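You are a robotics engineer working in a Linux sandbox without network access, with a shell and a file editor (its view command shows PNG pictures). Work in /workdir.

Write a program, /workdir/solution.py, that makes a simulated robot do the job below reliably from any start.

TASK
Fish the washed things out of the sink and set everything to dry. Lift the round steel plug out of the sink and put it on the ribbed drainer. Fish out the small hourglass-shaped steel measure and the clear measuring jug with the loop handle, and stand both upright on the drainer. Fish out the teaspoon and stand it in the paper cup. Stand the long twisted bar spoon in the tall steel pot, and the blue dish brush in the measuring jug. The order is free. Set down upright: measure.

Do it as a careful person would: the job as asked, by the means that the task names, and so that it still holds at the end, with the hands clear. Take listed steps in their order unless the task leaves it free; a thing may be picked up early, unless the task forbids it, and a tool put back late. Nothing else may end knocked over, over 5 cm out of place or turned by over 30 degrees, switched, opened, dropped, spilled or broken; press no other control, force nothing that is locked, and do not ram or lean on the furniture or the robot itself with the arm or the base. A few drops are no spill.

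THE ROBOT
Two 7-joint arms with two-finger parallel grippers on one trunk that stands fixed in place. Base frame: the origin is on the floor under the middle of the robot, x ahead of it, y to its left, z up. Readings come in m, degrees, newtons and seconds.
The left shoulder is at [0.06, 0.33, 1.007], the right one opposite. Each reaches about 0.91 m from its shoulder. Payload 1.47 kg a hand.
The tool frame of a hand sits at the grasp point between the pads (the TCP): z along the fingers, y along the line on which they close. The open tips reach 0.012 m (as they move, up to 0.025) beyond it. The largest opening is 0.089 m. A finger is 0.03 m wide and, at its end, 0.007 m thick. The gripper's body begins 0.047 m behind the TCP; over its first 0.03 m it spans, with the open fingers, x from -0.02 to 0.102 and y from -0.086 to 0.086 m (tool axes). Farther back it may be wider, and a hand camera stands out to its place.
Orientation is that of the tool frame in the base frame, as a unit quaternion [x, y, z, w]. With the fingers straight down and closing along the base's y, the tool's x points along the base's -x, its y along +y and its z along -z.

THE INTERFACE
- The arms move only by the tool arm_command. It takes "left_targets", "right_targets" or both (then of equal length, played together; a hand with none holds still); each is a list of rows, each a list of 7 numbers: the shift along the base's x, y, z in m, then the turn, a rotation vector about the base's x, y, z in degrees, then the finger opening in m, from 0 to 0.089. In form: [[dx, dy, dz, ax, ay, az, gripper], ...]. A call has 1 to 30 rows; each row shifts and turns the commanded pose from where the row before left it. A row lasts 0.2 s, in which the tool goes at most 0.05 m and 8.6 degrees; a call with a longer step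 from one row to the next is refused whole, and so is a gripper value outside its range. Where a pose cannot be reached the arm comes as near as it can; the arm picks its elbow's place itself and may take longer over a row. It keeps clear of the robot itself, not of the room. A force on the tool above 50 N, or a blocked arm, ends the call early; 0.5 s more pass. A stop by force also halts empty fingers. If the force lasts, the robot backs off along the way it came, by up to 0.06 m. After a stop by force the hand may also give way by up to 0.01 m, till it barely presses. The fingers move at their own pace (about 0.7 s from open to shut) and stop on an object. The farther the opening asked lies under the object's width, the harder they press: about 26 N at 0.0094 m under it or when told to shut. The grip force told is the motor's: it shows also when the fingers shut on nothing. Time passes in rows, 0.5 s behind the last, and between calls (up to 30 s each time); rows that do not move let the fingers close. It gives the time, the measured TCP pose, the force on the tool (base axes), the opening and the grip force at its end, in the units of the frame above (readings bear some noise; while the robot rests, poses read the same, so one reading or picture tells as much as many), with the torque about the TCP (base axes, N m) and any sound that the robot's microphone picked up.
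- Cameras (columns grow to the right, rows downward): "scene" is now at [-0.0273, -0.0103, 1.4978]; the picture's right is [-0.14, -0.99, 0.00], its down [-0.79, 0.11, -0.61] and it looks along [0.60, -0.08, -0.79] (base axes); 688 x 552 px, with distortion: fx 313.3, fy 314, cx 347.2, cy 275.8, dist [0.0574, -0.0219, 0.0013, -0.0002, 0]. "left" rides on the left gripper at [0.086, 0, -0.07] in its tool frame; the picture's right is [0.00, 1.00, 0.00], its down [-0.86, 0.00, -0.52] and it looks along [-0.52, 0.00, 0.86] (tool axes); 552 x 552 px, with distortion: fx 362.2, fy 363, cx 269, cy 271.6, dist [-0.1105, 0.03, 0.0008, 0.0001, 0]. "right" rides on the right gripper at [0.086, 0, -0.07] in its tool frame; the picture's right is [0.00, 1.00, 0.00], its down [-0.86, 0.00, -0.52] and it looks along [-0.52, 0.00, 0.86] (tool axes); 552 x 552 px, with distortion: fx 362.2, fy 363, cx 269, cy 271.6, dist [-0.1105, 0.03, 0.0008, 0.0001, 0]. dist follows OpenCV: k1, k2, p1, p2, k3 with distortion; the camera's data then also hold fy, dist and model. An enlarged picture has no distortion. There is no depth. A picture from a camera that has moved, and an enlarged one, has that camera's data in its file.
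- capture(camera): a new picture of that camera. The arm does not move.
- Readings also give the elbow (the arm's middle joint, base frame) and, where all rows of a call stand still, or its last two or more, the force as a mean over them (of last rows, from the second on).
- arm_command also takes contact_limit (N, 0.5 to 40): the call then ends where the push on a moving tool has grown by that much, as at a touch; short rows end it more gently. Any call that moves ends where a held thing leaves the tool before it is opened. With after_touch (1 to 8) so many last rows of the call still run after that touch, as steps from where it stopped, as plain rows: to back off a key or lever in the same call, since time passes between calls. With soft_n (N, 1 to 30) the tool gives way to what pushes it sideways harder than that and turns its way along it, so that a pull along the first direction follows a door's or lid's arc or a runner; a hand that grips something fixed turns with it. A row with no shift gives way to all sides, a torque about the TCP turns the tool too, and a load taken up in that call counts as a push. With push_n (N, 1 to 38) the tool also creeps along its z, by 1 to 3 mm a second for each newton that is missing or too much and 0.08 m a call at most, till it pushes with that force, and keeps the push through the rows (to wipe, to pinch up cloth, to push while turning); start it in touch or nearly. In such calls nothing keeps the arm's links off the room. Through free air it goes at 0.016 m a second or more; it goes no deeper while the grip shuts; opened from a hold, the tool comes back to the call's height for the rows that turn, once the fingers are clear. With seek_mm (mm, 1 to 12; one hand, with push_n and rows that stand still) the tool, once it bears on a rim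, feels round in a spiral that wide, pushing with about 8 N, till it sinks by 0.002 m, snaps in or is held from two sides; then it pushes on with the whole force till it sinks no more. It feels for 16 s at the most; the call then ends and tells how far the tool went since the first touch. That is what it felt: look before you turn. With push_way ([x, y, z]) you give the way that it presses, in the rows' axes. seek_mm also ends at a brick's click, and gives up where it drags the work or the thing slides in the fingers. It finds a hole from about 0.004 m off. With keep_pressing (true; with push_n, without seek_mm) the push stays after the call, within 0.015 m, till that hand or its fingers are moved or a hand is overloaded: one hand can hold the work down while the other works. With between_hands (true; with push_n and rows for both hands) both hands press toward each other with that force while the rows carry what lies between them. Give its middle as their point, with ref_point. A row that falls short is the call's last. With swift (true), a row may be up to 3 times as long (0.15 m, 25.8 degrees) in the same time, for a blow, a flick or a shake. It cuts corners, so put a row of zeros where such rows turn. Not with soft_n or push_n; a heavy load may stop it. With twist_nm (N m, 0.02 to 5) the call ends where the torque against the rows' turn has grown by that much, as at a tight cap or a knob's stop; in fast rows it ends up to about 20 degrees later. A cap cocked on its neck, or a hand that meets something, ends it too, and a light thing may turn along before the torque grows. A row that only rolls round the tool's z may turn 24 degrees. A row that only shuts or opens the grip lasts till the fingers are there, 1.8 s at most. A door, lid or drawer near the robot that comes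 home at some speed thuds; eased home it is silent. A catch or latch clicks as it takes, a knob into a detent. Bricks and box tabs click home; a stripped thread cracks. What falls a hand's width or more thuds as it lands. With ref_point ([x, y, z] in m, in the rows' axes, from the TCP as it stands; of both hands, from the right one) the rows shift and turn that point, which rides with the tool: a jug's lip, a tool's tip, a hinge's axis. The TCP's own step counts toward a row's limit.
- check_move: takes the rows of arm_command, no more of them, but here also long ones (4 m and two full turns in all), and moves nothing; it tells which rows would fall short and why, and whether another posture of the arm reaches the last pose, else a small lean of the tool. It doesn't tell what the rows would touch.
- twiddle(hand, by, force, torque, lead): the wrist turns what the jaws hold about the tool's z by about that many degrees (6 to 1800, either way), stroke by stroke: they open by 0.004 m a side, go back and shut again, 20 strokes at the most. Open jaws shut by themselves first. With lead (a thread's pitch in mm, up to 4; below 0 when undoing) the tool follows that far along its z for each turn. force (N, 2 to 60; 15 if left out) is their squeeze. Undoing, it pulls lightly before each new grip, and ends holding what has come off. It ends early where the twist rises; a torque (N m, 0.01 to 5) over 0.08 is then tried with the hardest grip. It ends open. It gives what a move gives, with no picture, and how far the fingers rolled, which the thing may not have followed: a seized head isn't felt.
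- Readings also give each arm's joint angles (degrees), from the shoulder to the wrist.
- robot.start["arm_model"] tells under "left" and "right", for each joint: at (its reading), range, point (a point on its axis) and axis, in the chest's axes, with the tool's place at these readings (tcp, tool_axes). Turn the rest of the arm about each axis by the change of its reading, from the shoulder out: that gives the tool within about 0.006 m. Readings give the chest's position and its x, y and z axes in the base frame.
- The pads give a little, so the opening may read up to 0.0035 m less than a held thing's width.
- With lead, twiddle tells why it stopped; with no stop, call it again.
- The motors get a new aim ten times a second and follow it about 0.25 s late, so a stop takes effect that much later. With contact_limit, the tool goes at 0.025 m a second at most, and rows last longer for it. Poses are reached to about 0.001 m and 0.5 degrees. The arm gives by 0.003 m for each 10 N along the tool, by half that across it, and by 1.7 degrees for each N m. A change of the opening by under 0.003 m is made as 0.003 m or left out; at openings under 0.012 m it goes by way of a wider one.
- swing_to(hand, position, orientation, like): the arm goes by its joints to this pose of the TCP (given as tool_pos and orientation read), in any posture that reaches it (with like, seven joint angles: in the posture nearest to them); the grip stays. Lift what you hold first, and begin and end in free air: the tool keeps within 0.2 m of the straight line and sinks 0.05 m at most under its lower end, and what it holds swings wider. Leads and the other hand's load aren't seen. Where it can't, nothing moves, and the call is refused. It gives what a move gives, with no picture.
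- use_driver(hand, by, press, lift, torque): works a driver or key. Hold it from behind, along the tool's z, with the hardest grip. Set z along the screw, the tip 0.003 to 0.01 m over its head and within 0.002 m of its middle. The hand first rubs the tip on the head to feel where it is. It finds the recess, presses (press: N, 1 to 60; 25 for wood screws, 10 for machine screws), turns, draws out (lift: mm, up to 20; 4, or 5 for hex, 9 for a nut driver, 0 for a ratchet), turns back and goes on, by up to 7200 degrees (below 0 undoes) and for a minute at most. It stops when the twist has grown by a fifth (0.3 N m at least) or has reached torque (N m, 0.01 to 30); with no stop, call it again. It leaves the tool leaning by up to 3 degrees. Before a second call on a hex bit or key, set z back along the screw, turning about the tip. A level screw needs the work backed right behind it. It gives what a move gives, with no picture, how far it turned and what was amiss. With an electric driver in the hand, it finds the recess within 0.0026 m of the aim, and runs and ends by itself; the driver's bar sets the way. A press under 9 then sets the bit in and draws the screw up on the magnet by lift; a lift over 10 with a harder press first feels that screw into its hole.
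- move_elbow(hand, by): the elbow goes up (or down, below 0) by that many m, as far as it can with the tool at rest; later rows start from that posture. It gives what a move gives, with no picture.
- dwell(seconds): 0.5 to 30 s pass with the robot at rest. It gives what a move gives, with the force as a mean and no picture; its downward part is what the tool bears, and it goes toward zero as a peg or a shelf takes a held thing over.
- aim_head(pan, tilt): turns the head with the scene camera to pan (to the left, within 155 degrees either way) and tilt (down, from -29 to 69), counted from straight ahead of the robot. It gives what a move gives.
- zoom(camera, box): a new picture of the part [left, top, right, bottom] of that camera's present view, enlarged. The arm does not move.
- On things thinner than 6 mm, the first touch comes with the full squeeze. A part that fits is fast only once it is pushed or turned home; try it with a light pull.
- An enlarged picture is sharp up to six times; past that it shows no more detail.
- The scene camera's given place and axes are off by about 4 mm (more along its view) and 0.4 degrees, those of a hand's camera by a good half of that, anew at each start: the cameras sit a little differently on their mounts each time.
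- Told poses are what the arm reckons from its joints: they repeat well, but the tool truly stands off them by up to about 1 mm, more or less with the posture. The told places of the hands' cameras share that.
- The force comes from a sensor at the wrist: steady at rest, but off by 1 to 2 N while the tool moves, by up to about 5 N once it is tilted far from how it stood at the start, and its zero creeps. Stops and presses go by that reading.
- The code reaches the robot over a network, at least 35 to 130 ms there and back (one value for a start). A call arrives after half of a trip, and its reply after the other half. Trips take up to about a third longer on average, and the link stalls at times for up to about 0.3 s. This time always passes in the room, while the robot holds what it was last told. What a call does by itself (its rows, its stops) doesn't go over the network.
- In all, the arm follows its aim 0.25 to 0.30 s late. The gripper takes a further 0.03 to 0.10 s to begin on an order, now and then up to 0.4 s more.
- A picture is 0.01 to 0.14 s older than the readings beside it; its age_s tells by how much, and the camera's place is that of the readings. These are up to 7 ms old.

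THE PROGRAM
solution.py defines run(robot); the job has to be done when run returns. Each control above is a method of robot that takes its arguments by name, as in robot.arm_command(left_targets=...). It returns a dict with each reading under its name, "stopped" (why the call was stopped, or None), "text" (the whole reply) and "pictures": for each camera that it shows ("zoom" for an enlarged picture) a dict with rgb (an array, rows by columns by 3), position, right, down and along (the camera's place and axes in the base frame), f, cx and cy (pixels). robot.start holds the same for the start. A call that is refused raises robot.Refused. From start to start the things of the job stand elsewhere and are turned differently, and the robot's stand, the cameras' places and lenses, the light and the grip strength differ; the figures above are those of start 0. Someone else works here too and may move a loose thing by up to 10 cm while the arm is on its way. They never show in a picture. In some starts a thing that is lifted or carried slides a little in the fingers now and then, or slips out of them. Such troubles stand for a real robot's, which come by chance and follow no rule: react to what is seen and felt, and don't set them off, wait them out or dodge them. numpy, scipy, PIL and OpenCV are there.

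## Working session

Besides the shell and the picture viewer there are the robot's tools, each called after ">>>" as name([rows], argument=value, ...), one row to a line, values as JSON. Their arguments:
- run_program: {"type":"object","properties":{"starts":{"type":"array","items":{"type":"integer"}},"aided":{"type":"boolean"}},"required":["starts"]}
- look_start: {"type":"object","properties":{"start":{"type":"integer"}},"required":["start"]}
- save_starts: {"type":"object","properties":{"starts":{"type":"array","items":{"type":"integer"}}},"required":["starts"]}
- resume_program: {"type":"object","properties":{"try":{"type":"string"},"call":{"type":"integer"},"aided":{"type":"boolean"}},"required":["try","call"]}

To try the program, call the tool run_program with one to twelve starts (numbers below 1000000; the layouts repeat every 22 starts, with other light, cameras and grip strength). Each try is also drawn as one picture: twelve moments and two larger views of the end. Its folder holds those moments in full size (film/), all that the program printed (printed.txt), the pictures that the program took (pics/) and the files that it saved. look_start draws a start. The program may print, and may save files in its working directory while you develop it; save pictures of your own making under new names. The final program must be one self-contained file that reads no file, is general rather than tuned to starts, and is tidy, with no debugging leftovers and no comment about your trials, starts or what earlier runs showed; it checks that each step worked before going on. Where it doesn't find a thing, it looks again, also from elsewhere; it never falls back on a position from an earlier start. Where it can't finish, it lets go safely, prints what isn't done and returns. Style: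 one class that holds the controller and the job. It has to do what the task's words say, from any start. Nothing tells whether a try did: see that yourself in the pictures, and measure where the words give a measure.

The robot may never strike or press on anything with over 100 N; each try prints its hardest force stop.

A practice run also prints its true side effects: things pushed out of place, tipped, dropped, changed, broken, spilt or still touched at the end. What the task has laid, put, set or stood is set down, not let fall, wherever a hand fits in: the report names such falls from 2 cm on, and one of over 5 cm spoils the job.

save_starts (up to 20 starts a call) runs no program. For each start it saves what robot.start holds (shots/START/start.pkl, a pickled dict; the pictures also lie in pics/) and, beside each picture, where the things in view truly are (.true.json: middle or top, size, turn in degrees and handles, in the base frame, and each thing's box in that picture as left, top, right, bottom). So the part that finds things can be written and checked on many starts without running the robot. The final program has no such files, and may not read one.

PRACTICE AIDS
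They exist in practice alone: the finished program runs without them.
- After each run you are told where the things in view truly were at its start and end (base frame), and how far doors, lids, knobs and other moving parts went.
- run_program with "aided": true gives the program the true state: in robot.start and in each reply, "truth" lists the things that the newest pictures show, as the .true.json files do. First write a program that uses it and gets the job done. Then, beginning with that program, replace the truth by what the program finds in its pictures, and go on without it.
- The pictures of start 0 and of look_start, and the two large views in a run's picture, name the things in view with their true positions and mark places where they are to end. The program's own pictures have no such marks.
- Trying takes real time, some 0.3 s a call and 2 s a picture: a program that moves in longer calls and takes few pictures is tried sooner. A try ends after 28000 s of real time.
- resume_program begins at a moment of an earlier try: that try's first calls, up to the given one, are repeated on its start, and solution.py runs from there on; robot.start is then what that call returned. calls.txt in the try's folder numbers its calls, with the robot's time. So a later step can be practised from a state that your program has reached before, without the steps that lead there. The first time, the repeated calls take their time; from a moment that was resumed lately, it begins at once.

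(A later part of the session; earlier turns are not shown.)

```bash
cd /workdir; cat src/a_head.py src/b_shapes.py src/c_helpers.py
```

```text
"""Fish the washed things out of the sink and set everything to dry.

The things are found by matching the edges of simple shape models in pictures from
several places. Grips, set-down places and arm paths are planned against a clearance
model of the robot, the sink and the things. Every step is checked by eye and by touch.
"""
from collections import Counter, namedtuple
from contextlib import contextmanager
from itertools import product
from types import SimpleNamespace

import cv2
import numpy as np
from scipy.spatial.transform import Rotation

HANDS = ('left', 'right')
CAMERAS = ('scene', *HANDS)
X, Y, Z = np.eye(3)
DOWN = np.diag([1.0, -1, -1])
OPEN = 0.089

# The sink unit, in its own frame: the origin lies under the middle of the drainer.
FLOOR, DRAINER, DECK = 0.617, 0.895, 0.906
BASIN_MIDDLE, BASIN_HALF = np.array([-0.025, -0.523]), np.array([0.229, 0.247])
DRAIN = np.array([0.0055, -0.523])
DRAINER_HALF = np.array([0.255, 0.23])
RIBS = np.linspace(-0.2206, 0.182, 10)
UNIT_MIDDLE, UNIT_HALF = np.array([0, -0.27]), np.array([0.305, 0.546])
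FRONT, BACK = -0.308, 0.295
TAP = [((0.265, 0, 0.9), (0.265, 0, 1.06), 0.025, 0.025), ((0.265, 0, 1.06), (0.265, 0, 1.095), 0.04, 0.04),
       ((0.265, 0, 1.02), (0.145, 0, 1.02), 0.022, 0.022), ((0.157, 0, 0.975), (0.157, 0, 1.02), 0.015, 0.015)]
TAPS = [(np.add(a, (0, y, 0)), np.add(b, (0, y, 0)), ra, rb) for y in (-0.433, -0.613) for a, b, ra, rb in TAP]

# Balls that cover the right arm with all joints at zero: link, place from the shoulder, radius.
ARM_BALLS = np.array([
    (0, 0, 0, -0.2, 0.065), (0, 0, 0, -0.1, 0.06), (0, 0, 0, 0, 0.06),
    (1, 0, 0.05, 0, 0.06), (1, 0, 0.04, 0.06, 0.06), (1, 0, 0.02, 0.12, 0.06),
    (2, 0, 0, 0.18, 0.058), (2, 0.026, 0.02, 0.24, 0.06), (2, 0.052, 0.03, 0.293, 0.058),
    (3, 0.052, -0.06, 0.293, 0.058), (3, -0.01, -0.02, 0.33, 0.058), (3, -0.025, 0, 0.38, 0.05),
    (3, -0.025, 0, 0.42, 0.048), (3, -0.025, 0, 0.46, 0.048),
    (4, -0.025, -0.008, 0.495, 0.046), (4, -0.025, -0.035, 0.535, 0.045), (4, -0.025, -0.048, 0.585, 0.043),
    (4, -0.025, -0.052, 0.636, 0.044),
    (5, -0.025, 0, 0.636, 0.046), (5, -0.025, 0.038, 0.636, 0.046), (5, -0.063, 0.015, 0.645, 0.048),
    (5, -0.101, 0, 0.625, 0.046), (5, -0.101, 0, 0.66, 0.043), (5, -0.101, 0, 0.695, 0.043)])
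# Balls that cover the gripper's body and its camera, in the tool frame: place, radius.
BODY_BALLS = np.array(
    [(0, 0, -0.165, 0.041), (0, 0.045, -0.165, 0.014), (0, -0.045, -0.165, 0.014),
     (0.093, 0, -0.082, 0.02), (0.068, 0, -0.1, 0.011), (0.048, 0, -0.114, 0.011)]
    + [(0, y * s, z, r) for s in (-1, 1) for y, z, r in
       ((0.011, -0.063, 0.023), (0.034, -0.061, 0.021), (0.024, -0.09, 0.031), (0.012, -0.125, 0.038))]
    + [(-0.043, y, z, 0.016) for y in (-0.01, 0.01) for z in (-0.089, -0.108)])
HEAD_BALLS = np.array([(-0.07, 0, 1.5, 0.11)] + [(-0.1, 0, z, 0.05) for z in np.arange(0.8, 1.45, 0.08)])
CAMERA_PLACE = np.array([0.086, 0, -0.07])
CAMERA_AXES = np.array([[0, 1, 0], [-0.8556, 0, -0.5176], [-0.5176, 0, 0.8556]]).T
PARKED = np.radians([-35, -30, 0, 85, 0, 110, 0])

# The things as cut cones (two ends, two radii). Each stands or lies on z = 0; x points to its bowl, head or handle.
SHAPES = {
    'plug': [((0, 0, 0), (0, 0, 0.011), 0.034, 0.034), ((0, 0, 0.011), (0, 0, 0.027), 0.009, 0.009)],
    'measure': [((0, 0, 0), (0, 0, 0.036), 0.0185, 0.009), ((0, 0, 0.036), (0, 0, 0.088), 0.009, 0.0213)],
    'jug': [((0, 0, 0), (0, 0, 0.145), 0.048, 0.057), ((0.093, 0, 0.035), (0.095, 0, 0.125), 0.011, 0.011),
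            ((0.06, 0, 0.135), (0.09, 0, 0.131), 0.009, 0.009), ((-0.052, 0, 0.115), (-0.06, 0, 0.138), 0.004, 0.01)],
    'cup': [((0, 0, 0), (0, 0, 0.112), 0.03, 0.044)],
    'pot': [((0, 0, 0), (0, 0, 0.13), 0.041, 0.041)],
    'teaspoon': [((-0.066, 0, 0.002), (0.025, 0, 0.011), 0.0045, 0.003),
                 ((0.037, 0, 0.008), (0.057, 0, 0.008), 0.012, 0.012)],
    'bar spoon': [((-0.128, 0, 0.0035), (0.11, 0, 0.0035), 0.003, 0.003),
                  ((0.118, 0, 0.0035), (0.135, 0, 0.0035), 0.011, 0.011),
                  ((-0.138, 0, 0.0035), (-0.132, 0, 0.0035), 0.008, 0.008)],
    'brush': [((-0.112, 0, 0.007), (-0.05, 0, 0.013), 0.01, 0.011), ((-0.05, 0, 0.013), (0.05, 0, 0.032), 0.011, 0.008),
              ((0.05, 0, 0.032), (0.085, 0, 0.031), 0.008, 0.009), ((0.1, 0, 0), (0.101, 0, 0.035), 0.025, 0.021)],
}
HOLLOWS = {'jug': [((0, 0, 0.004), (0, 0, 0.29), 0.045, 0.0635)],
           'cup': [((0, 0, 0.005), (0, 0, 0.224), 0.029, 0.054)],
           'pot': [((0, 0, 0.004), (0, 0, 0.26), 0.039, 0.039)]}
# How a thing may lie after a fall: turns about z, x and y in degrees, and the height of its origin.
FALLEN = {'jug': ((-22, 86.4, 0, 0.05), (202, 86.4, 0, 0.05)), 'measure': ((0, 88.2, 0, 0.0185),),
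          'plug': ((0, 139, 0, 0.027),), 'teaspoon': ((0, 180, -3, 0.014),),
          'brush': ((0, 100, -3, 0.0195), (0, 140, -6, 0.029), (0, 180, -8, 0.032), (0, 220, -6, 0.029),
                    (0, 260, -3, 0.0195))}
HOLDER = {'teaspoon': 'cup', 'bar spoon': 'pot', 'brush': 'jug'}
CONTENT = {holder: name for name, holder in HOLDER.items()}
ORDER = ('jug', 'measure', 'plug', 'teaspoon', 'brush', 'bar spoon')
# Where along its x a long thing may be gripped.
HANDLES = {'teaspoon': (-0.038, -0.03), 'bar spoon': (-0.045, -0.07), 'brush': (-0.07, -0.085)}
# How wide a thing is where it is gripped, and how wide the fingers open for it.
JAWS = {'jug': (0.004, 0.04), 'measure': (0.042, 0.075), 'plug': (0.018, 0.05), 'teaspoon': (0.008, 0.032),
        'bar spoon': (0.005, 0.032), 'brush': (0.022, 0.05),
        'fallen measure': (0.026, 0.06), 'fallen plug': (0.067, OPEN), 'fallen brush': (0.022, 0.05)}
# Where a finger tip bears on a lying thing to drag it: a point of the thing, and the height above that.
DRAGS = {'teaspoon': ((0.047, 0, 0.004), 0), 'bar spoon': ((0.124, 0, 0.004), 0), 'brush': ((-0.03, 0, 0.017), 0.008),
         'jug': ((0, 0, 0.08), 0.053), 'measure': ((0, 0, 0.036), 0.011)}
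ROUND, OPAQUE, SPOONS = ('plug', 'measure', 'cup', 'pot'), ('cup', 'pot'), ('teaspoon', 'bar spoon')

# Scores from which a thing counts as found in each round of a search, or as showing where it is expected.
FOUND, SHOWN = (0.62, 0.55, 0.48), 0.4
# How far (m) a thing may shift and turn in the fingers.
IN_FINGERS = np.array([0.008, 0.001, 0.011, 0, 0.016, 0])
# How far the hands' cameras lean off the vertical in each round of a search.
SURVEY_WAYS = (((0, 0.32), (0, -0.32)), ((-0.35, 0), (0.1, 0)), ((-0.25, 0.5), (-0.25, -0.5)))

Move = namedtuple('Move', 'cost name aim hand before grip shift', defaults=[None] * 4)


def turn(vector):
    """Rotation matrices for rotation vectors of any leading shape."""
    vector = np.asarray(vector, float)
    return Rotation.from_rotvec(vector.reshape(-1, 3)).as_matrix().reshape(vector.shape[:-1] + (3, 3))


def about(axis, degrees):
    return turn(np.radians(degrees)[..., None] * axis)


def heading(way):
    """The turn about the vertical that points x along a way, as seen from above."""
    return turn(np.arctan2(way[1], way[0]) * Z)


def frame(axes=np.eye(3), place=np.zeros(3)):
    """Poses as 4 x 4 matrices."""
    axes, place = np.asarray(axes, float), np.asarray(place, float)
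    out = np.zeros(np.broadcast_shapes(axes.shape[:-2], place.shape[:-1]) + (4, 4))
    out[..., :3, :3], out[..., :3, 3], out[..., 3, 3] = axes, place, 1
    return out


def nudge(rows):
    """Poses for rows of a shift and a rotation vector."""
    return frame(turn(rows[..., 3:]), rows[..., :3])


def shifted(poses, shift):
    return frame(poses[..., :3, :3], poses[..., :3, 3] + shift)


def carry(poses, points):
    """Points (m, 3) as placed by each of the poses: (..., m, 3)."""
    return points @ np.swapaxes(poses[..., :3, :3], -1, -2) + poses[..., None, :3, 3]


def gap(start, end):
    """Shifts and rotation vectors that lead from poses to poses."""
    swing = end[..., :3, :3] @ np.swapaxes(start[..., :3, :3], -1, -2)
    spin = Rotation.from_quat(quaternions(swing.reshape(-1, 3, 3))).as_rotvec()
    return end[..., :3, 3] - start[..., :3, 3], spin.reshape(swing.shape[:-1])


def quaternions(m):
    """Unnormalised quaternions of rotation matrices, cheaper than scipy's checked conversion."""
    trace = np.trace(m, axis1=1, axis2=2)
    k = np.empty((len(m), 4, 4))
    k[:, :3, :3] = m + m.transpose(0, 2, 1) + (1 - trace)[:, None, None] * np.eye(3)
    k[:, 3, :3] = k[:, :3, 3] = m[:, [2, 0, 1], [1, 2, 0]] - m[:, [1, 2, 0], [2, 0, 1]]
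    k[:, 3, 3] = 1 + trace
    return k[np.arange(len(m)), np.argmax(np.diagonal(k, axis1=1, axis2=2), 1)]


def norm(v):
    return np.sqrt(np.einsum('...i,...i', v, v))


def unit(v):
    return v / np.maximum(norm(v), 1e-9)[..., None]


def grid(*ranges):
    """All combinations of the values, as one flat array per range."""
    return [g.ravel() for g in np.meshgrid(*ranges, indexing='ij')]


def cheapest(cost, count=None):
    """Indices of the least finite costs, least first."""
    order = np.argsort(cost)[:count]
    return order[np.isfinite(cost[order])]


def corner(a, b):
    """Signed distance to the region where both signed distances are negative."""
    return np.hypot(np.maximum(a, 0), np.maximum(b, 0)) + np.minimum(np.maximum(a, b), 0)


def outside_box(xy, half, rounding):
    return corner(np.abs(xy[..., 0]) - half[0] + rounding, np.abs(xy[..., 1]) - half[1] + rounding) - rounding


def cone_distance(points, cones):
    """Signed distance from points to solid cut cones, each given by its two ends and their radii."""
    best = np.full(points.shape[:-1], np.inf)
    for a, b, ra, rb in cones:
        axis = np.subtract(b, a)
        length, offset = norm(axis), points - a
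        along = offset @ (axis / length)
        radial = np.sqrt(np.maximum(np.einsum('...i,...i', offset, offset) - along ** 2, 0))
        radius = ra + (rb - ra) * np.clip(along / length, 0, 1)
        best = np.minimum(best, corner(radial - radius, np.abs(along - length / 2) - length / 2))
    return best


def ring(axis, count):
    """Unit vectors all round an axis."""
    u = unit(np.cross(axis, X if abs(axis[0]) < 0.7 else Z))
    angle = np.linspace(0, 2 * np.pi, count, endpoint=False)[:, None]
    return np.cos(angle) * u + np.sin(angle) * np.cross(axis, u)


def cone_balls(cones):
    """Balls (place, radius) that cover cones: a chain for a thin one, hoops for a wide one."""
    balls = []
    for a, b, ra, rb in cones:
        axis = np.subtract(b, a)
        for t in np.linspace(0, 1, 2 + int(norm(axis) / 0.03)):
            middle, radius = a + t * axis, ra + t * (rb - ra)
            if max(ra, rb) < 0.016:
                balls.append((*middle, radius))
            else:
                balls += [(*p, 0.003) for p in middle + (radius - 0.003) * ring(unit(axis), 6 + int(radius / 0.012))]
    return np.array(balls)


def finger_reach(opening):
    """How far the finger tips stand beyond the TCP."""
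    return np.sqrt(0.0547 ** 2 - (opening / 2 - 0.0085) ** 2) - 0.0292


def finger_balls(opening):
    tip, half = finger_reach(opening), opening / 2
    pads = [(x, half + r, tip - back, r) for x in (-0.01, 0.01) for back, r in ((0.005, 0.005), (0.018, 0.008))]
    links = [(0, half + 0.011, tip - 0.042, 0.015), (0, 0.043 + 0.72 * half, -0.045 - 0.5 * half, 0.013)]
    return np.array([(x, y * s, z, r) for x, y, z, r in pads + links for s in (-1, 1)])


def ball_gaps(a, ra, b, rb):
    """Least gap between two sets of balls, for each entry of the leading axis."""
    square = (a * a).sum(-1)[..., :, None] + (b * b).sum(-1)[..., None, :] - 2 * a @ np.swapaxes(b, -1, -2)
    return (np.sqrt(np.maximum(square, 0)) - ra[:, None] - rb).min((-1, -2))
```

```bash
cd /workdir; cat src/d_vision.py
```

```text
def strand(points, radii, count, thick=1.0, glitter=False):
    """Samples along a line: place, direction, offset, flare, thickness, and whether glitter is due instead of an edge.

    With radii the line is the axis of a body, round or flattened, and the samples lie on both sides of its outline.
    """
    table = np.column_stack([np.array(points, float), np.broadcast_to(radii, len(points))])
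    run = np.concatenate([[0], np.cumsum(norm(np.diff(table[:, :3], axis=0)))])
    knots = np.column_stack([np.interp(np.linspace(0, run[-1], 2 * count + 1), run, column) for column in table.T])
    middle, step = knots[1::2], np.diff(knots[::2], axis=0)
    sides = [np.column_stack([middle[:, :3], unit(step[:, :3]), side * middle[:, 3], step[:, 3] / norm(step[:, :3]),
                              np.tile((thick, glitter), (count, 1))]) for side in ((1, -1) if np.any(radii) else (1,))]
    return np.vstack(sides)


def hoop(middle, radius, count, straight=(0, 0), spout=0.0, glitter=False):
    """Samples round a level ellipse, which may have a spout, or straight sides that make it a rounded box."""
    angle = np.radians(np.arange(1, 362, 2))[:, None]
    way = np.hstack([np.cos(angle), np.sin(angle)])
    points = way * (radius + spout * np.exp(-((angle - np.pi) / 0.3) ** 2)) + np.sign(way) * straight
    return strand(np.hstack([points, 0 * angle]) + middle, 0, count, glitter=glitter)


def upright(heights, radii, count):
    return strand([(0, 0, z) for z in heights], radii, count)


def knob(middle, radius):
    return np.vstack([strand([middle - 1e-4 * way, middle + 1e-4 * way], radius, 1) for way in (*ring(Z, 12)[:6], Z)])


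def model(*parts):
    """All samples of a thing, and a table that gives the means over its parts."""
    sizes = [len(part) for part in parts]
    return np.vstack(parts), np.repeat(np.diag(1 / np.array(sizes)), sizes, 0)


BALLS = {name: cone_balls(cones) for name, cones in SHAPES.items()}
RESTS = {name: [frame(Rotation.from_euler('zxy', turns, degrees=True).as_matrix(), height * Z)
                for *turns, height in ((0, 0, 0, 0), *FALLEN.get(name, ()))] for name in SHAPES}
PROPPED = {name: [frame(axes, (BALLS[name][:, 3] - BALLS[name][:, :3] @ axes[2]).max() * Z)
                  for axes in about(Y, np.outer((6, 12, 19, 27, 36), (-1, 1)).ravel())] for name in HOLDER}
# What each thing shows in a picture, part by part.
HANDLE_PARTS = {
    'teaspoon': (np.r_[strand([(-0.066, 0, 0.0025), (-0.03, 0, 0.005)], (0.0045, 0.004), 4, 0.4),
                       hoop((-0.065, 0, 0.0025), 0.0045, 6)[2:4]],
                 strand([(-0.03, 0, 0.005), (0.005, 0, 0.012), (0.022, 0, 0.013)], (0.004, 0.002, 0.0015), 6, 0.6)),
    'bar spoon': (hoop((-0.136, 0, 0.005), (0.0085, 0.0075), 10),
                  *np.split(strand([(-0.125, 0, 0.0035), (0.105, 0, 0.0035)], 0, 30, glitter=True), 3)),
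    'brush': (hoop((-0.1175, 0, 0.008), 0.01, 12)[3:9],
              strand([(-0.11, 0, 0.008), (-0.06, 0, 0.012), (-0.015, 0, 0.02)], (0.011, 0.0115, 0.01), 8, 0.6),
              strand([(-0.015, 0, 0.02), (0.03, 0, 0.033), (0.075, 0, 0.035)], (0.01, 0.006, 0.0085), 8, 0.7)),
}
MODELS = {
    'sink': model(np.vstack([strand([(x, -0.195, 0.892), (x, 0.205, 0.892)], 0, 6) for x in RIBS + 0.004]),
                  hoop((-0.001, -0.0005, 0.895), 0.0295, 60, (0.2275, 0.203)),
                  hoop((-0.028, -0.52, 0.8995), 0.052, 60, (0.188, 0.205)),
                  np.r_[hoop((-0.023, -0.521, 0.6195), 0.038, 60, (0.186, 0.204)), hoop((*DRAIN, 0.616), 0.046, 20)]),
    'plug': model(np.r_[hoop((0, 0, 0.005), 0.0335, 24), hoop((0, 0, 0.0085), 0.027, 18)],
                  knob((0, 0, 0.0195), 0.0095)),
    'measure': model(np.r_[hoop((0, 0, 0.0885), 0.0212, 24), hoop((0, 0, 0.001), 0.019, 10),
                           upright((0, 0.036, 0.0885), (0.019, 0.009, 0.0212), 7)]),
    'jug': model(hoop((0, 0, 0.146), 0.0595, 36, spout=0.0115),
                 np.r_[hoop((0, 0, 0.002), 0.0495, 20), upright((0, 0.146), (0.0495, 0.0595), 6)],
                 strand([(0.06, 0, 0.135), (0.091, 0, 0.131), (0.096, 0, 0.12), (0.0935, 0, 0.04)], 0.0105, 12, 0.42)),
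    'cup': model(np.r_[hoop((0, 0, 0.113), 0.045, 32), upright((0, 0.105), (0.03, 0.0425), 6),
                       hoop((0, 0, 0.002), 0.03, 8)]),
    'pot': model(np.r_[hoop((0, 0, 0.1305), 0.041, 32), upright((0, 0.13), 0.0405, 6), hoop((0, 0, 0), 0.04, 8)]),
    'teaspoon': model(*np.split(hoop((0.047, 0, 0.0105), (0.0225, 0.014), 18), 3), *HANDLE_PARTS['teaspoon']),
    'bar spoon': model(hoop((0.124, 0, 0.0075), (0.019, 0.0125), 18), *HANDLE_PARTS['bar spoon']),
    'brush': model(hoop((0.0965, 0, 0.034), 0.0195, 14), *HANDLE_PARTS['brush']),
    'fallen plug': model(*np.split(hoop((0, 0, 0.002), 0.0338, 30), 3), hoop((0, 0, 0.0095), 0.0045, 8)),
    'fallen measure': model(hoop((0, 0, 0.0885), 0.0212, 20)[:10], hoop((0, 0, 0.0005), 0.0185, 20)[:10],
                            upright((0, 0.036), (0.0185, 0.009), 4), upright((0.036, 0.0885), (0.009, 0.0212), 6)),
    'fallen brush': model(hoop((0.1, 0, 0.008), 0.013, 8, glitter=True), *HANDLE_PARTS['brush']),
    **{name + ' handle': model(*parts) for name, parts in HANDLE_PARTS.items()},
}
SPAN = {name: norm(edges[:, :3]).max() for name, (edges, _) in MODELS.items()}
# The support that a thing in plain sight usually gets.
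USUAL = {'sink': 0.4, 'plug': 0.42, 'measure': 0.55, 'jug': 0.33, 'cup': 0.5, 'pot': 0.5, 'teaspoon': 0.5,
         'bar spoon': 0.42, 'brush': 0.47, 'fallen plug': 0.45, 'fallen measure': 0.4, 'fallen brush': 0.47,
         'teaspoon handle': 0.5, 'bar spoon handle': 0.32, 'brush handle': 0.47}


def looks(name, pose):
    """The model of what a thing at a pose shows from above."""
    return 'fallen ' + name if pose[2, 2] < 0.5 and 'fallen ' + name in MODELS else name


def blur(picture, sigma):
    return cv2.GaussianBlur(picture, (0, 0), sigma)


def edge_field(rgb, seen):
    """Edges of a picture as doubled-angle vectors, and its glitter, both hardly depending on the contrast."""
    picture = cv2.resize(rgb, seen.shape[1::-1], interpolation=cv2.INTER_AREA).astype(np.float32)
    picture = blur(255 * (picture / 255) ** 0.6, 0.5)
    gx, gy = cv2.Scharr(picture, -1, 1, 0) / 32, cv2.Scharr(picture, -1, 0, 1) / 32
    tensor = np.dstack([(gx * gx - gy * gy).mean(2), (2 * gx * gy).mean(2), (gx * gx + gy * gy).mean(2)])
    grain, tensor = np.median(blur(tensor[..., 2], 0.6)), tensor * seen ** 2
    fine, coarse = blur(tensor, 0.6), blur(tensor, 1.1)
    level = blur(tensor, 2.5)[..., 2:] + 7 * grain + 0.2
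    glitter = coarse[..., 2:] - norm(coarse[..., :2])[..., None]
    return np.dstack([2 * fine[..., :2] / (level + fine[..., 2:]), 4 * glitter / (level + coarse[..., 2:])]) * seen


def spread_field(view, distance, play):
    """A view's edge field, spread by a play (m) at a distance, with a layer for what is in sight; and its scale."""
    pixel = max(distance, 0.05) / view.f
    shrink = 2 ** int(np.clip(np.log2(0.001 / pixel) + 0.5, 0, 2))
    spread = round(2 * np.log2(max(play / pixel / shrink, 0.7)))
    if shrink not in view.fields:
        seen = cv2.resize(view.seen, None, fx=1 / shrink, fy=1 / shrink, interpolation=cv2.INTER_AREA)[..., None]
        view.fields[shrink] = edge_field(view.rgb, seen), seen
    if (shrink, spread) not in view.fields:
        (edges, seen), sigma = view.fields[shrink], 2 ** (spread / 2)
        edges = (blur(edges, sigma) - 0.8 * blur(edges, 2 * sigma + 4)) * np.hypot(1, sigma / 2)
        view.fields[shrink, spread] = np.dstack([edges, seen]).astype(np.float32)
    return view.fields[shrink, spread], shrink


def project(view, points):
    local = (points - view.pose[:3, 3]) @ view.pose[:3, :3]
    return local[..., :2] / np.maximum(local[..., 2:], 0.01) * view.f + view.centre


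def covered(view, points, otherwise):
    """A mask of the hull of points in a view; all of one value if they reach behind the camera."""
    if ((points - view.pose[:3, 3]) @ view.pose[:3, 2]).min() < 0.03:
        return np.full_like(view.seen, otherwise)
    return cv2.fillConvexPoly(0 * view.seen, cv2.convexHull(np.round(project(view, points)).astype(np.int32)), 1)


def masked(view, mask):
    return SimpleNamespace(**{**vars(view), 'seen': view.seen * mask, 'fields': {}})


def past_wall(view, name, pose, margin):
    """A mask of what a view shows beside a holder or through its opening, with a margin round its wall."""
    base, top, narrow, wide = SHAPES[name][0]
    rings = [carry(pose, end + radius * ring(Z, 24)) for end, radius in
             ((base - margin * Z, narrow + margin), (top, wide + margin), (top, wide - margin))]
    return 1 - covered(view, np.vstack(rings[:2]), 0) * (1 - covered(view, rings[2], 1))


def outline(samples, poses):
    """Place and direction of each sample of a model at poses in a camera's frame, and how squarely it faces it."""
    local, samples = poses[:, :3].transpose(1, 0, 2).astype(np.float32), samples.T.astype(np.float32)
    place, way = local[..., :3] @ samples[:3] + local[..., 3:], local[..., :3] @ samples[3:6]
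    offset, flare, thick = samples[6:9]
    sight = place / np.sqrt((place * place).sum(0))
    facing = (way * sight).sum(0)
    square = np.sqrt(np.maximum(1 - facing * facing, 1e-4))
    if not offset.any():
        return place, way, square
    towards = np.clip(flare * facing / square, -1, 1)
    sideways = np.sqrt(1 - towards * towards)
    outwards = (np.cross(way, sight, axis=0) * np.sign(offset) * sideways + (sight - way * facing) * towards) / square
    flattened = np.sqrt(thick ** 2 + (1 - thick ** 2) * (outwards * local[..., 1:2]).sum(0) ** 2)
    return place + outwards * np.abs(offset) * flattened, way + outwards * flare, square * sideways


def support(view, samples, poses, play):
    """How well a view shows each sample of a model at each pose, and how well it could."""
    place, way, weight = outline(samples, np.linalg.inv(view.pose) @ poses)
    field, shrink = spread_field(view, norm(place[:, len(poses) // 2].mean(1)), play)
    spot = place[:2] / np.maximum(place[2], 0.001)
    du, dv = way[:2] - spot * way[2]
    columns, rows = (spot * np.float32(view.f) + np.float32(view.centre + 0.5)[:, None, None]) / shrink - 0.5
    found = cv2.remap(field, columns, rows, cv2.INTER_LINEAR)
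    along = (found[..., 0] * (dv * dv - du * du) - found[..., 1] * 2 * du * dv) / (du * du + dv * dv + 1e-9)
    return np.where(samples[:, 9], found[..., 2], along) * weight, found[..., 3] * weight


def agreement(parts):
    """One figure for the support of all parts, which a missing part pulls down."""
    return np.exp(np.log(np.logaddexp(30 * parts, 1) / 30).mean(-1))


def likeness(views, name, poses, play):
    """How well the views show a thing at each pose: about 1 where it is, and a third or less elsewhere."""
    (samples, parts), flat, scores = MODELS[name], poses.reshape(-1, 4, 4), []
    for batch in np.array_split(flat, 1 + len(flat) // 3000):
        found, seen = np.sum([support(view, samples, batch, play) for view in views], 0) @ parts
        scores.append(agreement((found + 0.04) / (seen + 0.4)))
    return np.concatenate(scores).reshape(poses.shape[:-2]) / USUAL[name]


def in_sight(views, name, pose):
    """Whether the views would show a fair part of a thing at a pose."""
    return sum(support(view, MODELS[name][0], pose[None], 0.003)[1].mean() for view in views) > 0.3


def scan(views, name, attitudes, middle, half, step):
    """The likeliest poses for a thing in one of the attitudes, anywhere on a level field round a pose."""
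    xs, ys = (np.arange(-h, h, step) for h in half)
    kinds = (1, 0, 0, 0, 0, 1, 0), (0.707, 0.707, 0, 0, 0, 1, 0), (1, 0, 0, 0, 0, 1, 1)
    probes = np.array([(x, 0, 0, *kind) for kind in kinds for x in xs])
    (samples, parts), pad, layers, scores = MODELS[name], int((SPAN[name] + 0.07) / step), {}, []

    def layer(height):
        if height not in layers:
            found, seen = np.sum([support(view, probes, middle @ frame(place=ys[:, None] * Y + height * Z), step)
                                  for view in views], 0)
            layers[height] = [np.pad(channel, pad) for channel in np.split(found / (seen + 0.5), 3, 1)]
        return layers[height]

    outlines, directions, _ = outline(samples, shifted(attitudes, -10 * Z))
    for places, ways in zip(outlines.transpose(1, 2, 0) + 10 * Z, unit(directions.transpose(1, 2, 0))):
        a, b, level = ways[:, 0], ways[:, 1], np.abs(ways[:, 2]) < 0.6
        blends = np.where(samples[:, 9:], Z, np.column_stack([a * a - b * b, 2 * a * b, 0 * a]))
        maps = np.zeros((parts.shape[1], len(ys), len(xs)), np.float32)
        for (x, y, z), blend, share in zip(places[level], blends[level], parts[level] / (parts[level].sum(0) + 1e-9)):
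            column, row = pad + round(x / step), pad + round(y / step)
            for channel, factor in zip(layer(round(z / 0.008) * 0.008), np.float32(blend * share.max())):
                if factor:
                    maps[share.argmax()] += factor * channel[row:row + len(ys), column:column + len(xs)]
        scores.append(agreement(np.moveaxis(maps, 0, -1)))
    best, choice = np.max(scores, 0), np.argmax(scores, 0)
    row, column = np.nonzero(best == cv2.dilate(best, np.ones((5, 5))))
    top = cheapest(-best[row, column], 150)
    row, column = row[top], column[top]
    return middle @ frame(place=np.column_stack([xs[column], ys[row], 0 * row])) @ attitudes[choice[row, column]]


def climb(score, rows, spread, rounds, random):
    """Moves rows of parameters uphill on a score, by random trials that draw in from the given spread."""
    count = 8 * rows.shape[1]
    for step in range(rounds):
        trials = random.normal(0, spread * 0.25 ** (step / rounds), (len(rows), count // 2, rows.shape[1]))
        trials = rows[:, None] + np.concatenate([trials, -trials], 1)
        order = np.argsort(-score(trials), axis=1)[:, :count // 6]
        rows = np.take_along_axis(trials, order[..., None], 1).mean(1)
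    return rows


def levers(name):
    """What turns a row of six lengths into a shift and a rotation vector that move a thing about that far."""
    return np.array([1, 1, 1, *[1 / SPAN[name]] * 3])


def fit(views, name, poses, freedom, random, pivot=None, count=24):
    """The likeliest of the poses and their scores, each bettered within the freedom about a pivot or its own place."""
    poses = poses[cheapest(-likeness(views, name, poses, 0.003), count)]
    pivots = frame(place=poses[:, :3, 3]) if pivot is None else np.tile(pivot, (len(poses), 1, 1))
    held, basis = np.linalg.inv(pivots) @ poses, np.diag(levers(name))[np.flatnonzero(freedom)]

    def placed(trials):
        return pivots[:, None] @ nudge(trials @ basis) @ held[:, None]

    rows = np.zeros((len(poses), len(basis)))
    for play in (0.003, 0.0012):
        rows = climb(lambda trials: likeness(views, name, placed(trials), play),
                     rows, 0.9 * play, 1 + len(basis), random)
    poses = placed(rows[:, None])[:, 0]
    return poses, likeness(views, name, poses, 0.0012)


def displacement(name, poses, pose):
    """How far the parts of a thing at the poses lie from where they do at one pose."""
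    ends = np.array([end for cone in SHAPES[name] for end in cone[:2]], float)
    return norm(carry(poses, ends) - carry(pose, ends)).max(-1)


def level_freedom(name, pose):
    """How a thing can be told to shift and turn on a level: a round one that stands has no heading."""
    return np.array([1, 1, 0, 0, 0, name not in ROUND or abs(pose[2, 2]) < 0.95])


def follow(views, name, believed, spread, random, pivot=None):
    """Fits a thing round where it is believed to be, and leaves that place only for a clearly better one."""
    hinge = frame(place=believed[:3, 3]) if pivot is None else pivot
    starts = hinge @ nudge(random.normal(0, spread, (2000, 6)) * levers(name)) @ np.linalg.inv(hinge) @ believed
    fits = [fit(views, looks(name, believed), some, spread, random, hinge, 12) for some in (believed[None], starts)]
    poses, scores = map(np.concatenate, zip(*fits))
    away, turned = displacement(name, poses, believed), norm(gap(believed, poses)[1])
    best = np.argmax(scores * (0.7 + 0.3 * np.exp(-(away / 0.005) ** 2)) * np.exp(-(away / 0.045) ** 2 - turned ** 2))
    return poses[best], scores[best]


def overlap(name, pose, other, theirs):
    """Whether two things at these poses would reach into each other."""
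    relative = np.linalg.inv(theirs) @ pose
    return min(cone_distance(carry(relative, BALLS[name][:, :3]), SHAPES[other]).min(),
               cone_distance(carry(np.linalg.inv(relative), BALLS[other][:, :3]), SHAPES[name]).min()) < -0.003
```

```bash
cd /workdir; cat src/e_motion.py src/f_look.py
```

```text
class SinkJob:
    """The controller of the robot and the job that it does. A step that goes wrong raises RuntimeError."""

    def __init__(self, robot):
        self.robot = robot
        self.state = robot.start
        self.random = np.random.default_rng(1)
        self.arms = {hand: self.arm_model(hand) for hand in HANDS}
        self.opening = {hand: OPEN for hand in HANDS}
        self.load = {hand: None for hand in HANDS}
        self.way_back = {hand: None for hand in HANDS}
        self.mounts = {camera: frame() for camera in CAMERAS}
        self.head = self.sink = self.move = None
        self.looked_over, self.stalls = False, 0
        self.things, self.unsure, self.trusted, self.dropped = {}, set(SHAPES), set(), set()
        self.misses = {name: [] for name in SHAPES}
        self.tries, self.laid_aside = Counter(), Counter()

    # ---------------------------------------------------------------- readings

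    def call(self, control, **arguments):
        try:
            reply = getattr(self.robot, control)(**arguments)
        except self.robot.Refused as refusal:
            raise RuntimeError(f'{control} was refused: {refusal}') from refusal
        self.state = {**self.state, **reply}
        return reply

    def joints(self, hand):
        return np.radians(self.state[hand + '_joint angles'])

    def tool(self, hand):
        return frame(Rotation.from_quat(self.state[hand + '_orientation']).as_matrix(), self.state[hand + '_tool_pos'])

    def width(self, hand):
        return self.state[hand + '_grip_width']

    def short_of(self, hand, goal):
        return norm((goal - self.tool(hand))[:3, 3])

    def held(self):
        return next((load[0] for load in self.load.values() if load), None)

    # -------------------------------------------------------------- kinematics

    def arm_model(self, hand):
        """Joint axes, tool pose and covering balls of an arm with all joints at zero."""
        told = self.state['arm_model'][hand]
        chest = frame(np.transpose(self.state['chest axes']), self.state['chest position'])
        arm = {'point': carry(chest, np.array(told['point'])), 'axis': unit(np.array(told['axis']) @ chest[:3, :3].T)}
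        links = self.link_poses(arm, -np.radians([told['at']]))[0]
        axes = Rotation.from_matrix(np.transpose(told['tool_axes'])).as_matrix()
        arm = {'point': carry(links, arm['point'])[range(7), range(7)],
               'axis': np.einsum('jab,jb->ja', links[:, :3, :3], arm['axis']),
               'tool': links[6] @ chest @ frame(axes, told['tcp']), 'range': np.radians(told['range']).T}
        arm['side'] = np.sign(arm['axis'][0, 2])
        arm['balls'] = arm['point'][0] + ARM_BALLS[:, 1:4] * (1, arm['side'], 1)
        return arm

    @staticmethod
    def link_poses(arm, q):
        cross = np.cross(np.eye(3), arm['axis'][:, None])
        axes = np.eye(3) + np.sin(q)[..., None, None] * cross + (1 - np.cos(q))[..., None, None] * (cross @ cross)
        links = frame(axes, arm['point'] - np.einsum('njab,jb->nja', axes, arm['point']))
        for j in range(1, 7):
            links[:, j] = links[:, j - 1] @ links[:, j]
        return links

    def tool_at(self, hand, q):
        return self.link_poses(self.arms[hand], np.atleast_2d(q))[:, 6] @ self.arms[hand]['tool']

    def solve(self, hand, goals, q, rounds, ease=np.ones(7)):
        """Damped least-squares steps from postures q towards tool poses; gives postures and whether they do."""
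        arm, scale = self.arms[hand], np.array([1, 1, 1, 0.3, 0.3, 0.3])
        low, high = arm['range']
        for step in range(rounds + 1):
            links = self.link_poses(arm, q)
            tools = links[:, 6] @ arm['tool']
            miss = np.concatenate(gap(tools, goals), 1) * scale
            if step == rounds:
                break
            axes = np.einsum('njab,jb->nja', links[:, :, :3, :3], arm['axis'])
            points = np.einsum('njab,jb->nja', links[:, :, :3, :3], arm['point']) + links[:, :, :3, 3]
            rates = np.concatenate([np.cross(axes, tools[:, None, :3, 3] - points), axes], 2) * scale * ease[:, None]
            normal = rates.transpose(0, 2, 1) @ rates + (2e-5 + 0.05 * norm(miss) ** 2)[:, None, None] * np.eye(6)
            change = (rates @ np.linalg.solve(normal, miss[..., None]))[..., 0] * ease
            q = q + change * np.minimum(1, 0.6 / np.maximum(np.abs(change).max(1, keepdims=True), 1e-9))
            q[:, 1::2] = np.clip(q[:, 1::2], low[1::2], high[1::2])
            q[:, ::2] = (q[:, ::2] + np.pi) % (2 * np.pi) - np.pi
        within = np.all((q > low + 0.2) & (q < high - 0.2), 1) & (q[:, 3] > 0.54)
        return q, within & (norm(miss) < 0.001)

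    def wrists(self, hand, tools):
        """About where the wrist stands from the shoulder at these tool poses."""
        return tools[:, :3, 3] - 0.247 * tools[:, :3, 2] - self.arms[hand]['point'][0]

    def postures(self, hand, goals):
        """Postures that reach the tool poses, elbow up or to a side, with the index of the pose for each."""
        arm, wrist = self.arms[hand], self.wrists(hand, goals)
        index, elbow = grid(np.flatnonzero(norm(wrist) < 0.72), (0, -0.7, 0.7))
        bearing = arm['side'] * np.arctan2(wrist[index, 1], wrist[index, 0])
        q = np.tile(np.radians([0, 15, 0, 85, 0, 60, 0.0]), (len(index), 1))
        q[:, 0], q[:, 2] = bearing - elbow, elbow
        if not len(index):
            return q, index
        q, good = self.solve(hand, goals[index], q, 16, np.array([1, 1, 0.3, 1, 1, 1, 1]))
        good &= np.abs(q[:, 0]) < 1.9
        return q[good], index[good]

    @staticmethod
    def strain(q):
        """How awkward postures are: twisted, stretched or near the ends of the joints."""
        beyond = np.maximum(np.abs(np.degrees(q) - (0, 0, 0, 92, 0, 70, 0)) - (70, 70, 45, 48, 80, 60, 125), 0)
        return ((beyond / (40, 30, 60, 20, 60, 40, 30)) ** 2).sum(1) + 0.1 * q[:, 2] ** 2 + 0.05 * q[:, 4] ** 2

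    # --------------------------------------------------------------- clearance

    def room_distance(self, points):
        """Distance from points to the sink unit, the wall, the taps and whatever stands beside the unit."""
        if self.sink is None:
            return np.minimum(corner(0.16 - points[..., 0], points[..., 2] - 1.06), 0.72 - points[..., 0])
        p = (points - self.sink[:3, 3]) @ self.sink[:3, :3]
        x, y, z = p[..., 0], p[..., 1], p[..., 2]
        slope = 0.02 * np.clip(z - FLOOR, 0, DECK - FLOOR)
        before = FRONT - x
        in_basin = np.maximum(slope - outside_box(p[..., :2] - BASIN_MIDDLE, BASIN_HALF, 0.05), before)
        in_recess = np.maximum(0.006 - outside_box(p[..., :2], DRAINER_HALF, 0.02), in_basin)
        layers = [corner(before, z - FLOOR), corner(in_basin, z - DRAINER), corner(in_recess - 0.001, z - DECK)]
        beside = corner(np.maximum(0.62 - np.abs(y + 0.25), FRONT + 0.1 - x), z - 1.2)
        counter = corner(np.maximum(y + 0.81, FRONT - 0.1 - x), z - 0.94)
        return np.minimum.reduce([*layers, beside, counter, BACK - x, cone_distance(p, TAPS)])

    def robot_balls(self, hand, q, opening=None, load=None):
        """Balls of the arm, the gripper's body, the fingers and a load, in this order."""
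        arm = self.arms[hand]
        links = self.link_poses(arm, np.atleast_2d(q))
        own = links[:, ARM_BALLS[:, 0].astype(int)]
        places = np.einsum('nmab,mb->nma', own[..., :3, :3], arm['balls']) + own[..., :3, 3]
        tools = links[:, 6] @ arm['tool']
        riding = np.vstack([BODY_BALLS, finger_balls(self.opening[hand] if opening is None else opening)])
        places, radii = [places, carry(tools, riding[:, :3])], [ARM_BALLS[:, 4], riding[:, 3]]
        if load:
            places.append(carry(tools @ load[1], BALLS[load[0]][:, :3]))
            radii.append(BALLS[load[0]][:, 3])
        return np.concatenate(places, 1), np.concatenate(radii)

    def clearance(self, hand, q, opening=None, load=None, near=None, alone=False):
        """The least gap to anything in each posture; a load also has to stay over the sink unit.

        With near (a thing's name, or True) the working end, which is the load or else the
        fingers, may touch that thing and the ground. With alone, the other arm is left out.
        """
        places, radii = self.robot_balls(hand, q, opening, load)
        body, fingers = len(ARM_BALLS), len(ARM_BALLS) + len(BODY_BALLS)
        free_end = len(radii) - len(BALLS[load[0]]) if load else fingers
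        raised = places.copy()
        if near:
            raised[:, fingers:, 2] += 0.03
        if self.sink is not None and not self.things:
            raised[..., 2] -= 0.16
        least = (self.room_distance(raised[:, 6:]) - radii[6:]).min(1)
        if load:
            weight = carry(np.linalg.inv(self.sink), places[:, free_end:].mean(1))
            least = np.minimum(least, -0.01 - outside_box(weight[:, :2] - UNIT_MIDDLE, UNIT_HALF, 0))
        for name, pose in self.things.items():
            if name not in (load and load[0], self.held()):
                reach = slice(4, free_end if name == near else None)
                local = (places[:, reach] - pose[:3, 3]) @ pose[:3, :3]
                distance = cone_distance(local, SHAPES[name])
                if name in HOLLOWS:
                    distance = np.maximum(distance, -cone_distance(local, HOLLOWS[name]))
                least = np.minimum(least, (distance - radii[reach]).min(1))
        selves = [ball_gaps(places[:, body:], radii[body:], places[:, :16], radii[:16]) + 0.01,
                  ball_gaps(places[:, 18:body], radii[18:body], places[:, :8], radii[:8]),
                  ball_gaps(places[:, 6:], radii[6:], HEAD_BALLS[:, :3], HEAD_BALLS[:, 3])]
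        other = self.other(hand)
        other_places, other_radii = self.robot_balls(other, PARKED if alone else self.joints(other),
                                                     load=self.load[other])
        selves.append(ball_gaps(places[:, 6:], radii[6:], other_places, other_radii) - 0.02)
        return np.minimum.reduce([least] + selves)

    @staticmethod
    def other(hand):
        return HANDS[1 - HANDS.index(hand)]

    def along_line(self, hand, q, goals, **how):
        """Follows straight tool paths from postures q; gives the end postures and the least gap on each."""
        start = self.tool_at(hand, q)
        shift, spin = gap(start, goals)
        steps = 1 + int(max(norm(shift).max() / 0.025, norm(spin).max() / 0.12))
        least = np.full(len(q), np.inf)
        for t in np.arange(1, steps + 1) / steps:
            before = q
            q, good = self.solve(hand, frame(turn(spin * t) @ start[:, :3, :3], start[:, :3, 3] + shift * t), q, 3)
            good &= np.abs(q - before).max(1) < 0.35
            least = np.minimum(least, np.where(good, self.clearance(hand, q, **how), -1))
        return q, least

    # ------------------------------------------------------------------ motion

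    def route(self, hand, start, goal, margin):
        """Postures that lead from start to goal with the margin kept: two random trees, then short cuts."""
        load = self.load[hand]
        ends = np.array([start, goal])
        at_ends = self.clearance(hand, ends, load=load) - 0.002
        lever = np.array([0.7, 0.7, 0.5, 0.6, 0.3, 0.35, 0.2])

        def free_part(a, b):
            q = a + (b - a) * np.linspace(0, 1, 2 + int(np.abs(b - a) @ lever / 0.025))[1:, None]
            away = norm((q[:, None] - ends) * lever)
            need = (np.where(away < 0.1, at_ends, np.maximum(at_ends, -0.008)) + 0.08 * away).min(1)
            return q[np.cumprod(self.clearance(hand, q, load=load) >= np.minimum(need, margin)).astype(bool)], len(q)

        def free(a, b):
            part, whole = free_part(a, b)
            return len(part) == whole

        def grow(tree, target):
            parent = np.argmin(norm((np.array([node for node, _ in tree]) - target) * lever))
            part, whole = free_part(tree[parent][0], target)
            if len(part) == whole or len(part) > 2:
                tree.append((part[-1 if len(part) == whole else -2], parent))
            return len(part) == whole

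        def branch(tree):
            nodes, index = [], len(tree) - 1
            while index is not None:
                nodes.append(tree[index][0])
                index = tree[index][1]
            return nodes

        if free(start, goal):
            return [goal]
        trees = [(start, None)], [(goal, None)]
        low, high = self.arms[hand]['range']
        for count in range(400):
            target = start + (goal - start) * self.random.random() + self.random.normal(0, 0.25 + count / 600, 7)
            target[[1, 3]] -= 0.2 * self.random.random(2)
            target = np.clip(target, np.maximum(low + 0.25, (-2, -2, -2, 0.4, -3, -3, -3)), high - 0.25)
            grow(trees[count % 2], target)
            if grow(trees[1 - count % 2], trees[count % 2][-1][0]):
                break
        else:
            return None
        path = branch(trees[0])[::-1] + branch(trees[1])[1:]
        for _ in range(3):
            path = [q for a, b in zip(path, path[1:]) for q in np.linspace(a, b, 4, endpoint=False)] + [goal]
            kept = [0]
            while kept[-1] < len(path) - 1:
                kept.append(next((j for j in range(len(path) - 1, kept[-1] + 1, -1) if free(path[kept[-1]], path[j])),
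                                 kept[-1] + 1))
            path = [path[j] for j in kept]
        return path[1:]

    def swing(self, hand, goal):
        """Takes the arm through free air to a posture."""
        path = next(filter(None, (self.route(hand, self.joints(hand), goal, margin)
                                  for margin in (0.045, 0.028, 0.015))), None)
        if path is None:
            raise RuntimeError(f'no free way for the {hand} arm')
        while path:
            if self.swing_leg(hand, path[0]):
                path.pop(0)

    def swing_leg(self, hand, goal):
        """Swings as far towards a posture as the tool's way stays nearly straight; tells if it is there."""
        start = self.joints(hand)
        for parts in (1, 2, 3, 5, 8):
            q = np.linspace(start, start + (goal - start) / parts, 12)
            tools = self.tool_at(hand, q)
            way = tools[:, :3, 3]
            winding = norm(way - np.linspace(way[0], way[-1], 12)).max() > 0.08
            sinking = way[:, 2].min() < min(way[0, 2], way[-1, 2]) - 0.025
            whirling = self.load[hand] and np.abs(q[-1] - start).max() > 1.35
            if parts < 8 and (winding or sinking or whirling):
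                continue
            try:
                reply = self.robot.swing_to(hand=hand, position=way[-1].tolist(), like=np.degrees(q[-1]).tolist(),
                                            orientation=Rotation.from_matrix(tools[-1, :3, :3]).as_quat().tolist())
            except self.robot.Refused:
                continue
            self.state = {**self.state, **reply}
            if reply['stopped']:
                raise RuntimeError(f"the {hand} arm stopped: {reply['stopped']}")
            return parts == 1
        raise RuntimeError(f'the {hand} arm will not swing there')

    def glide(self, hand, goal, step=0.025, touch=None):
        """Moves the tool straight to a pose; with touch (newtons) it stops at a contact and tells so."""
        shift, spin = gap(self.tool(hand), goal)
        count = 1 + int(max(norm(shift) / step, norm(spin) / 0.08))
        row = [*map(float, shift / count), *map(float, np.degrees(spin) / count), self.opening[hand]]
        for first in range(0, count, 30):
            rows = {hand + '_targets': [row] * min(30, count - first)}
            reply = self.call('arm_command', **rows, **({'contact_limit': touch} if touch else {}))
            if reply['stopped']:
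                if touch and 'as much as was asked' in reply['stopped']:
                    return True
                raise RuntimeError(f"the {hand} arm stopped: {reply['stopped']}")
        if self.short_of(hand, goal) > 0.01:
            raise RuntimeError(f'the {hand} arm fell short')
        return False

    def set_fingers(self, hand, opening):
        self.opening[hand] = float(opening)
        self.call('arm_command', **{hand + '_targets': [[0, 0, 0, 0, 0, 0, self.opening[hand]]] * 2})

    def park(self, hand):
        if norm(self.tool(hand)[:3, 3] - self.tool_at(hand, PARKED)[0, :3, 3]) > 0.02:
            self.swing(hand, PARKED)

    # ----------------------------------------------------------------- looking

    def blocked(self, eye, points, balls):
        """Whether the balls hide each of the points from an eye."""
        places, radii = balls
        rays = points - eye
        along = np.clip((rays @ (places - eye).T) / (rays * rays).sum(1)[:, None], 0, 1)
        return (norm(eye + along[..., None] * rays[:, None] - places) < radii).any(1)

    def vantage(self, target, distance, way, hands=HANDS):
        """Takes a free hand to where its camera sees the target from about that distance and way."""
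        lean, bearing, roll, share = grid((0, 14, 28), range(0, 360, 60), range(0, 360, 45), (1, 0.8))
        keep = (lean > 0) | (bearing == 0)
        lean, bearing, roll, share = lean[keep], bearing[keep], roll[keep], share[keep]
        base = Rotation.align_vectors([-unit(np.array(way, float))], [Z])[0].as_matrix()
        sight = base @ about(Z, bearing) @ about(Y, lean) @ about(Z, roll - bearing)
        eyes = target - (distance * share)[:, None] * sight[:, :, 2]
        axes = sight @ about(X, np.array(-7.0)) @ CAMERA_AXES.T
        goals = frame(axes, eyes - axes @ CAMERA_PLACE)
        rays = eyes[:, None] + (target - eyes)[:, None] * np.linspace(0, 0.85, 12)[:, None]
        price = (lean / 20) ** 2 + 4 * (1 - share) + 150 * np.maximum(0.03 - self.room_distance(rays)[:, :9].min(1), 0)
        for name, pose in self.things.items():
            if norm((pose[:3, 3] - target)[:2]) > 0.03:
                price += 3 * (cone_distance((rays - pose[:3, 3]) @ pose[:3, :3], SHAPES[name]).min(1) < 0.02)
        options = []
        for hand in hands:
            q, index = self.postures(hand, goals)
            if self.load[hand] or not len(q):
                continue
            other = self.other(hand)
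            room = self.clearance(hand, q, OPEN, alone=not self.load[other])
            cost = price[index] + self.strain(q) + 0.25 * norm(q - self.joints(hand)) + 40 * np.maximum(0.06 - room, 0)
            if self.load[other]:
                places, radii = self.robot_balls(other, self.joints(other))
                count = len(ARM_BALLS) + len(BODY_BALLS)
                cost += 5 * self.blocked(target, eyes[index], (places[0, :count], radii[:count] + 0.01))
            options += [(cost[i], hand, q[i]) for i in np.argsort(cost + 100 * (room < 0.03))[:3] if room[i] >= 0.03]
        for _, hand, q in sorted(options, key=lambda option: option[0]):
            try:
                if not self.load[self.other(hand)]:
                    self.park(self.other(hand))
                if self.opening[hand] < OPEN:
                    self.set_fingers(hand, OPEN)
                self.swing(hand, q)
                return hand
            except RuntimeError as setback:
                print('looking from elsewhere:', setback)
        return None
```

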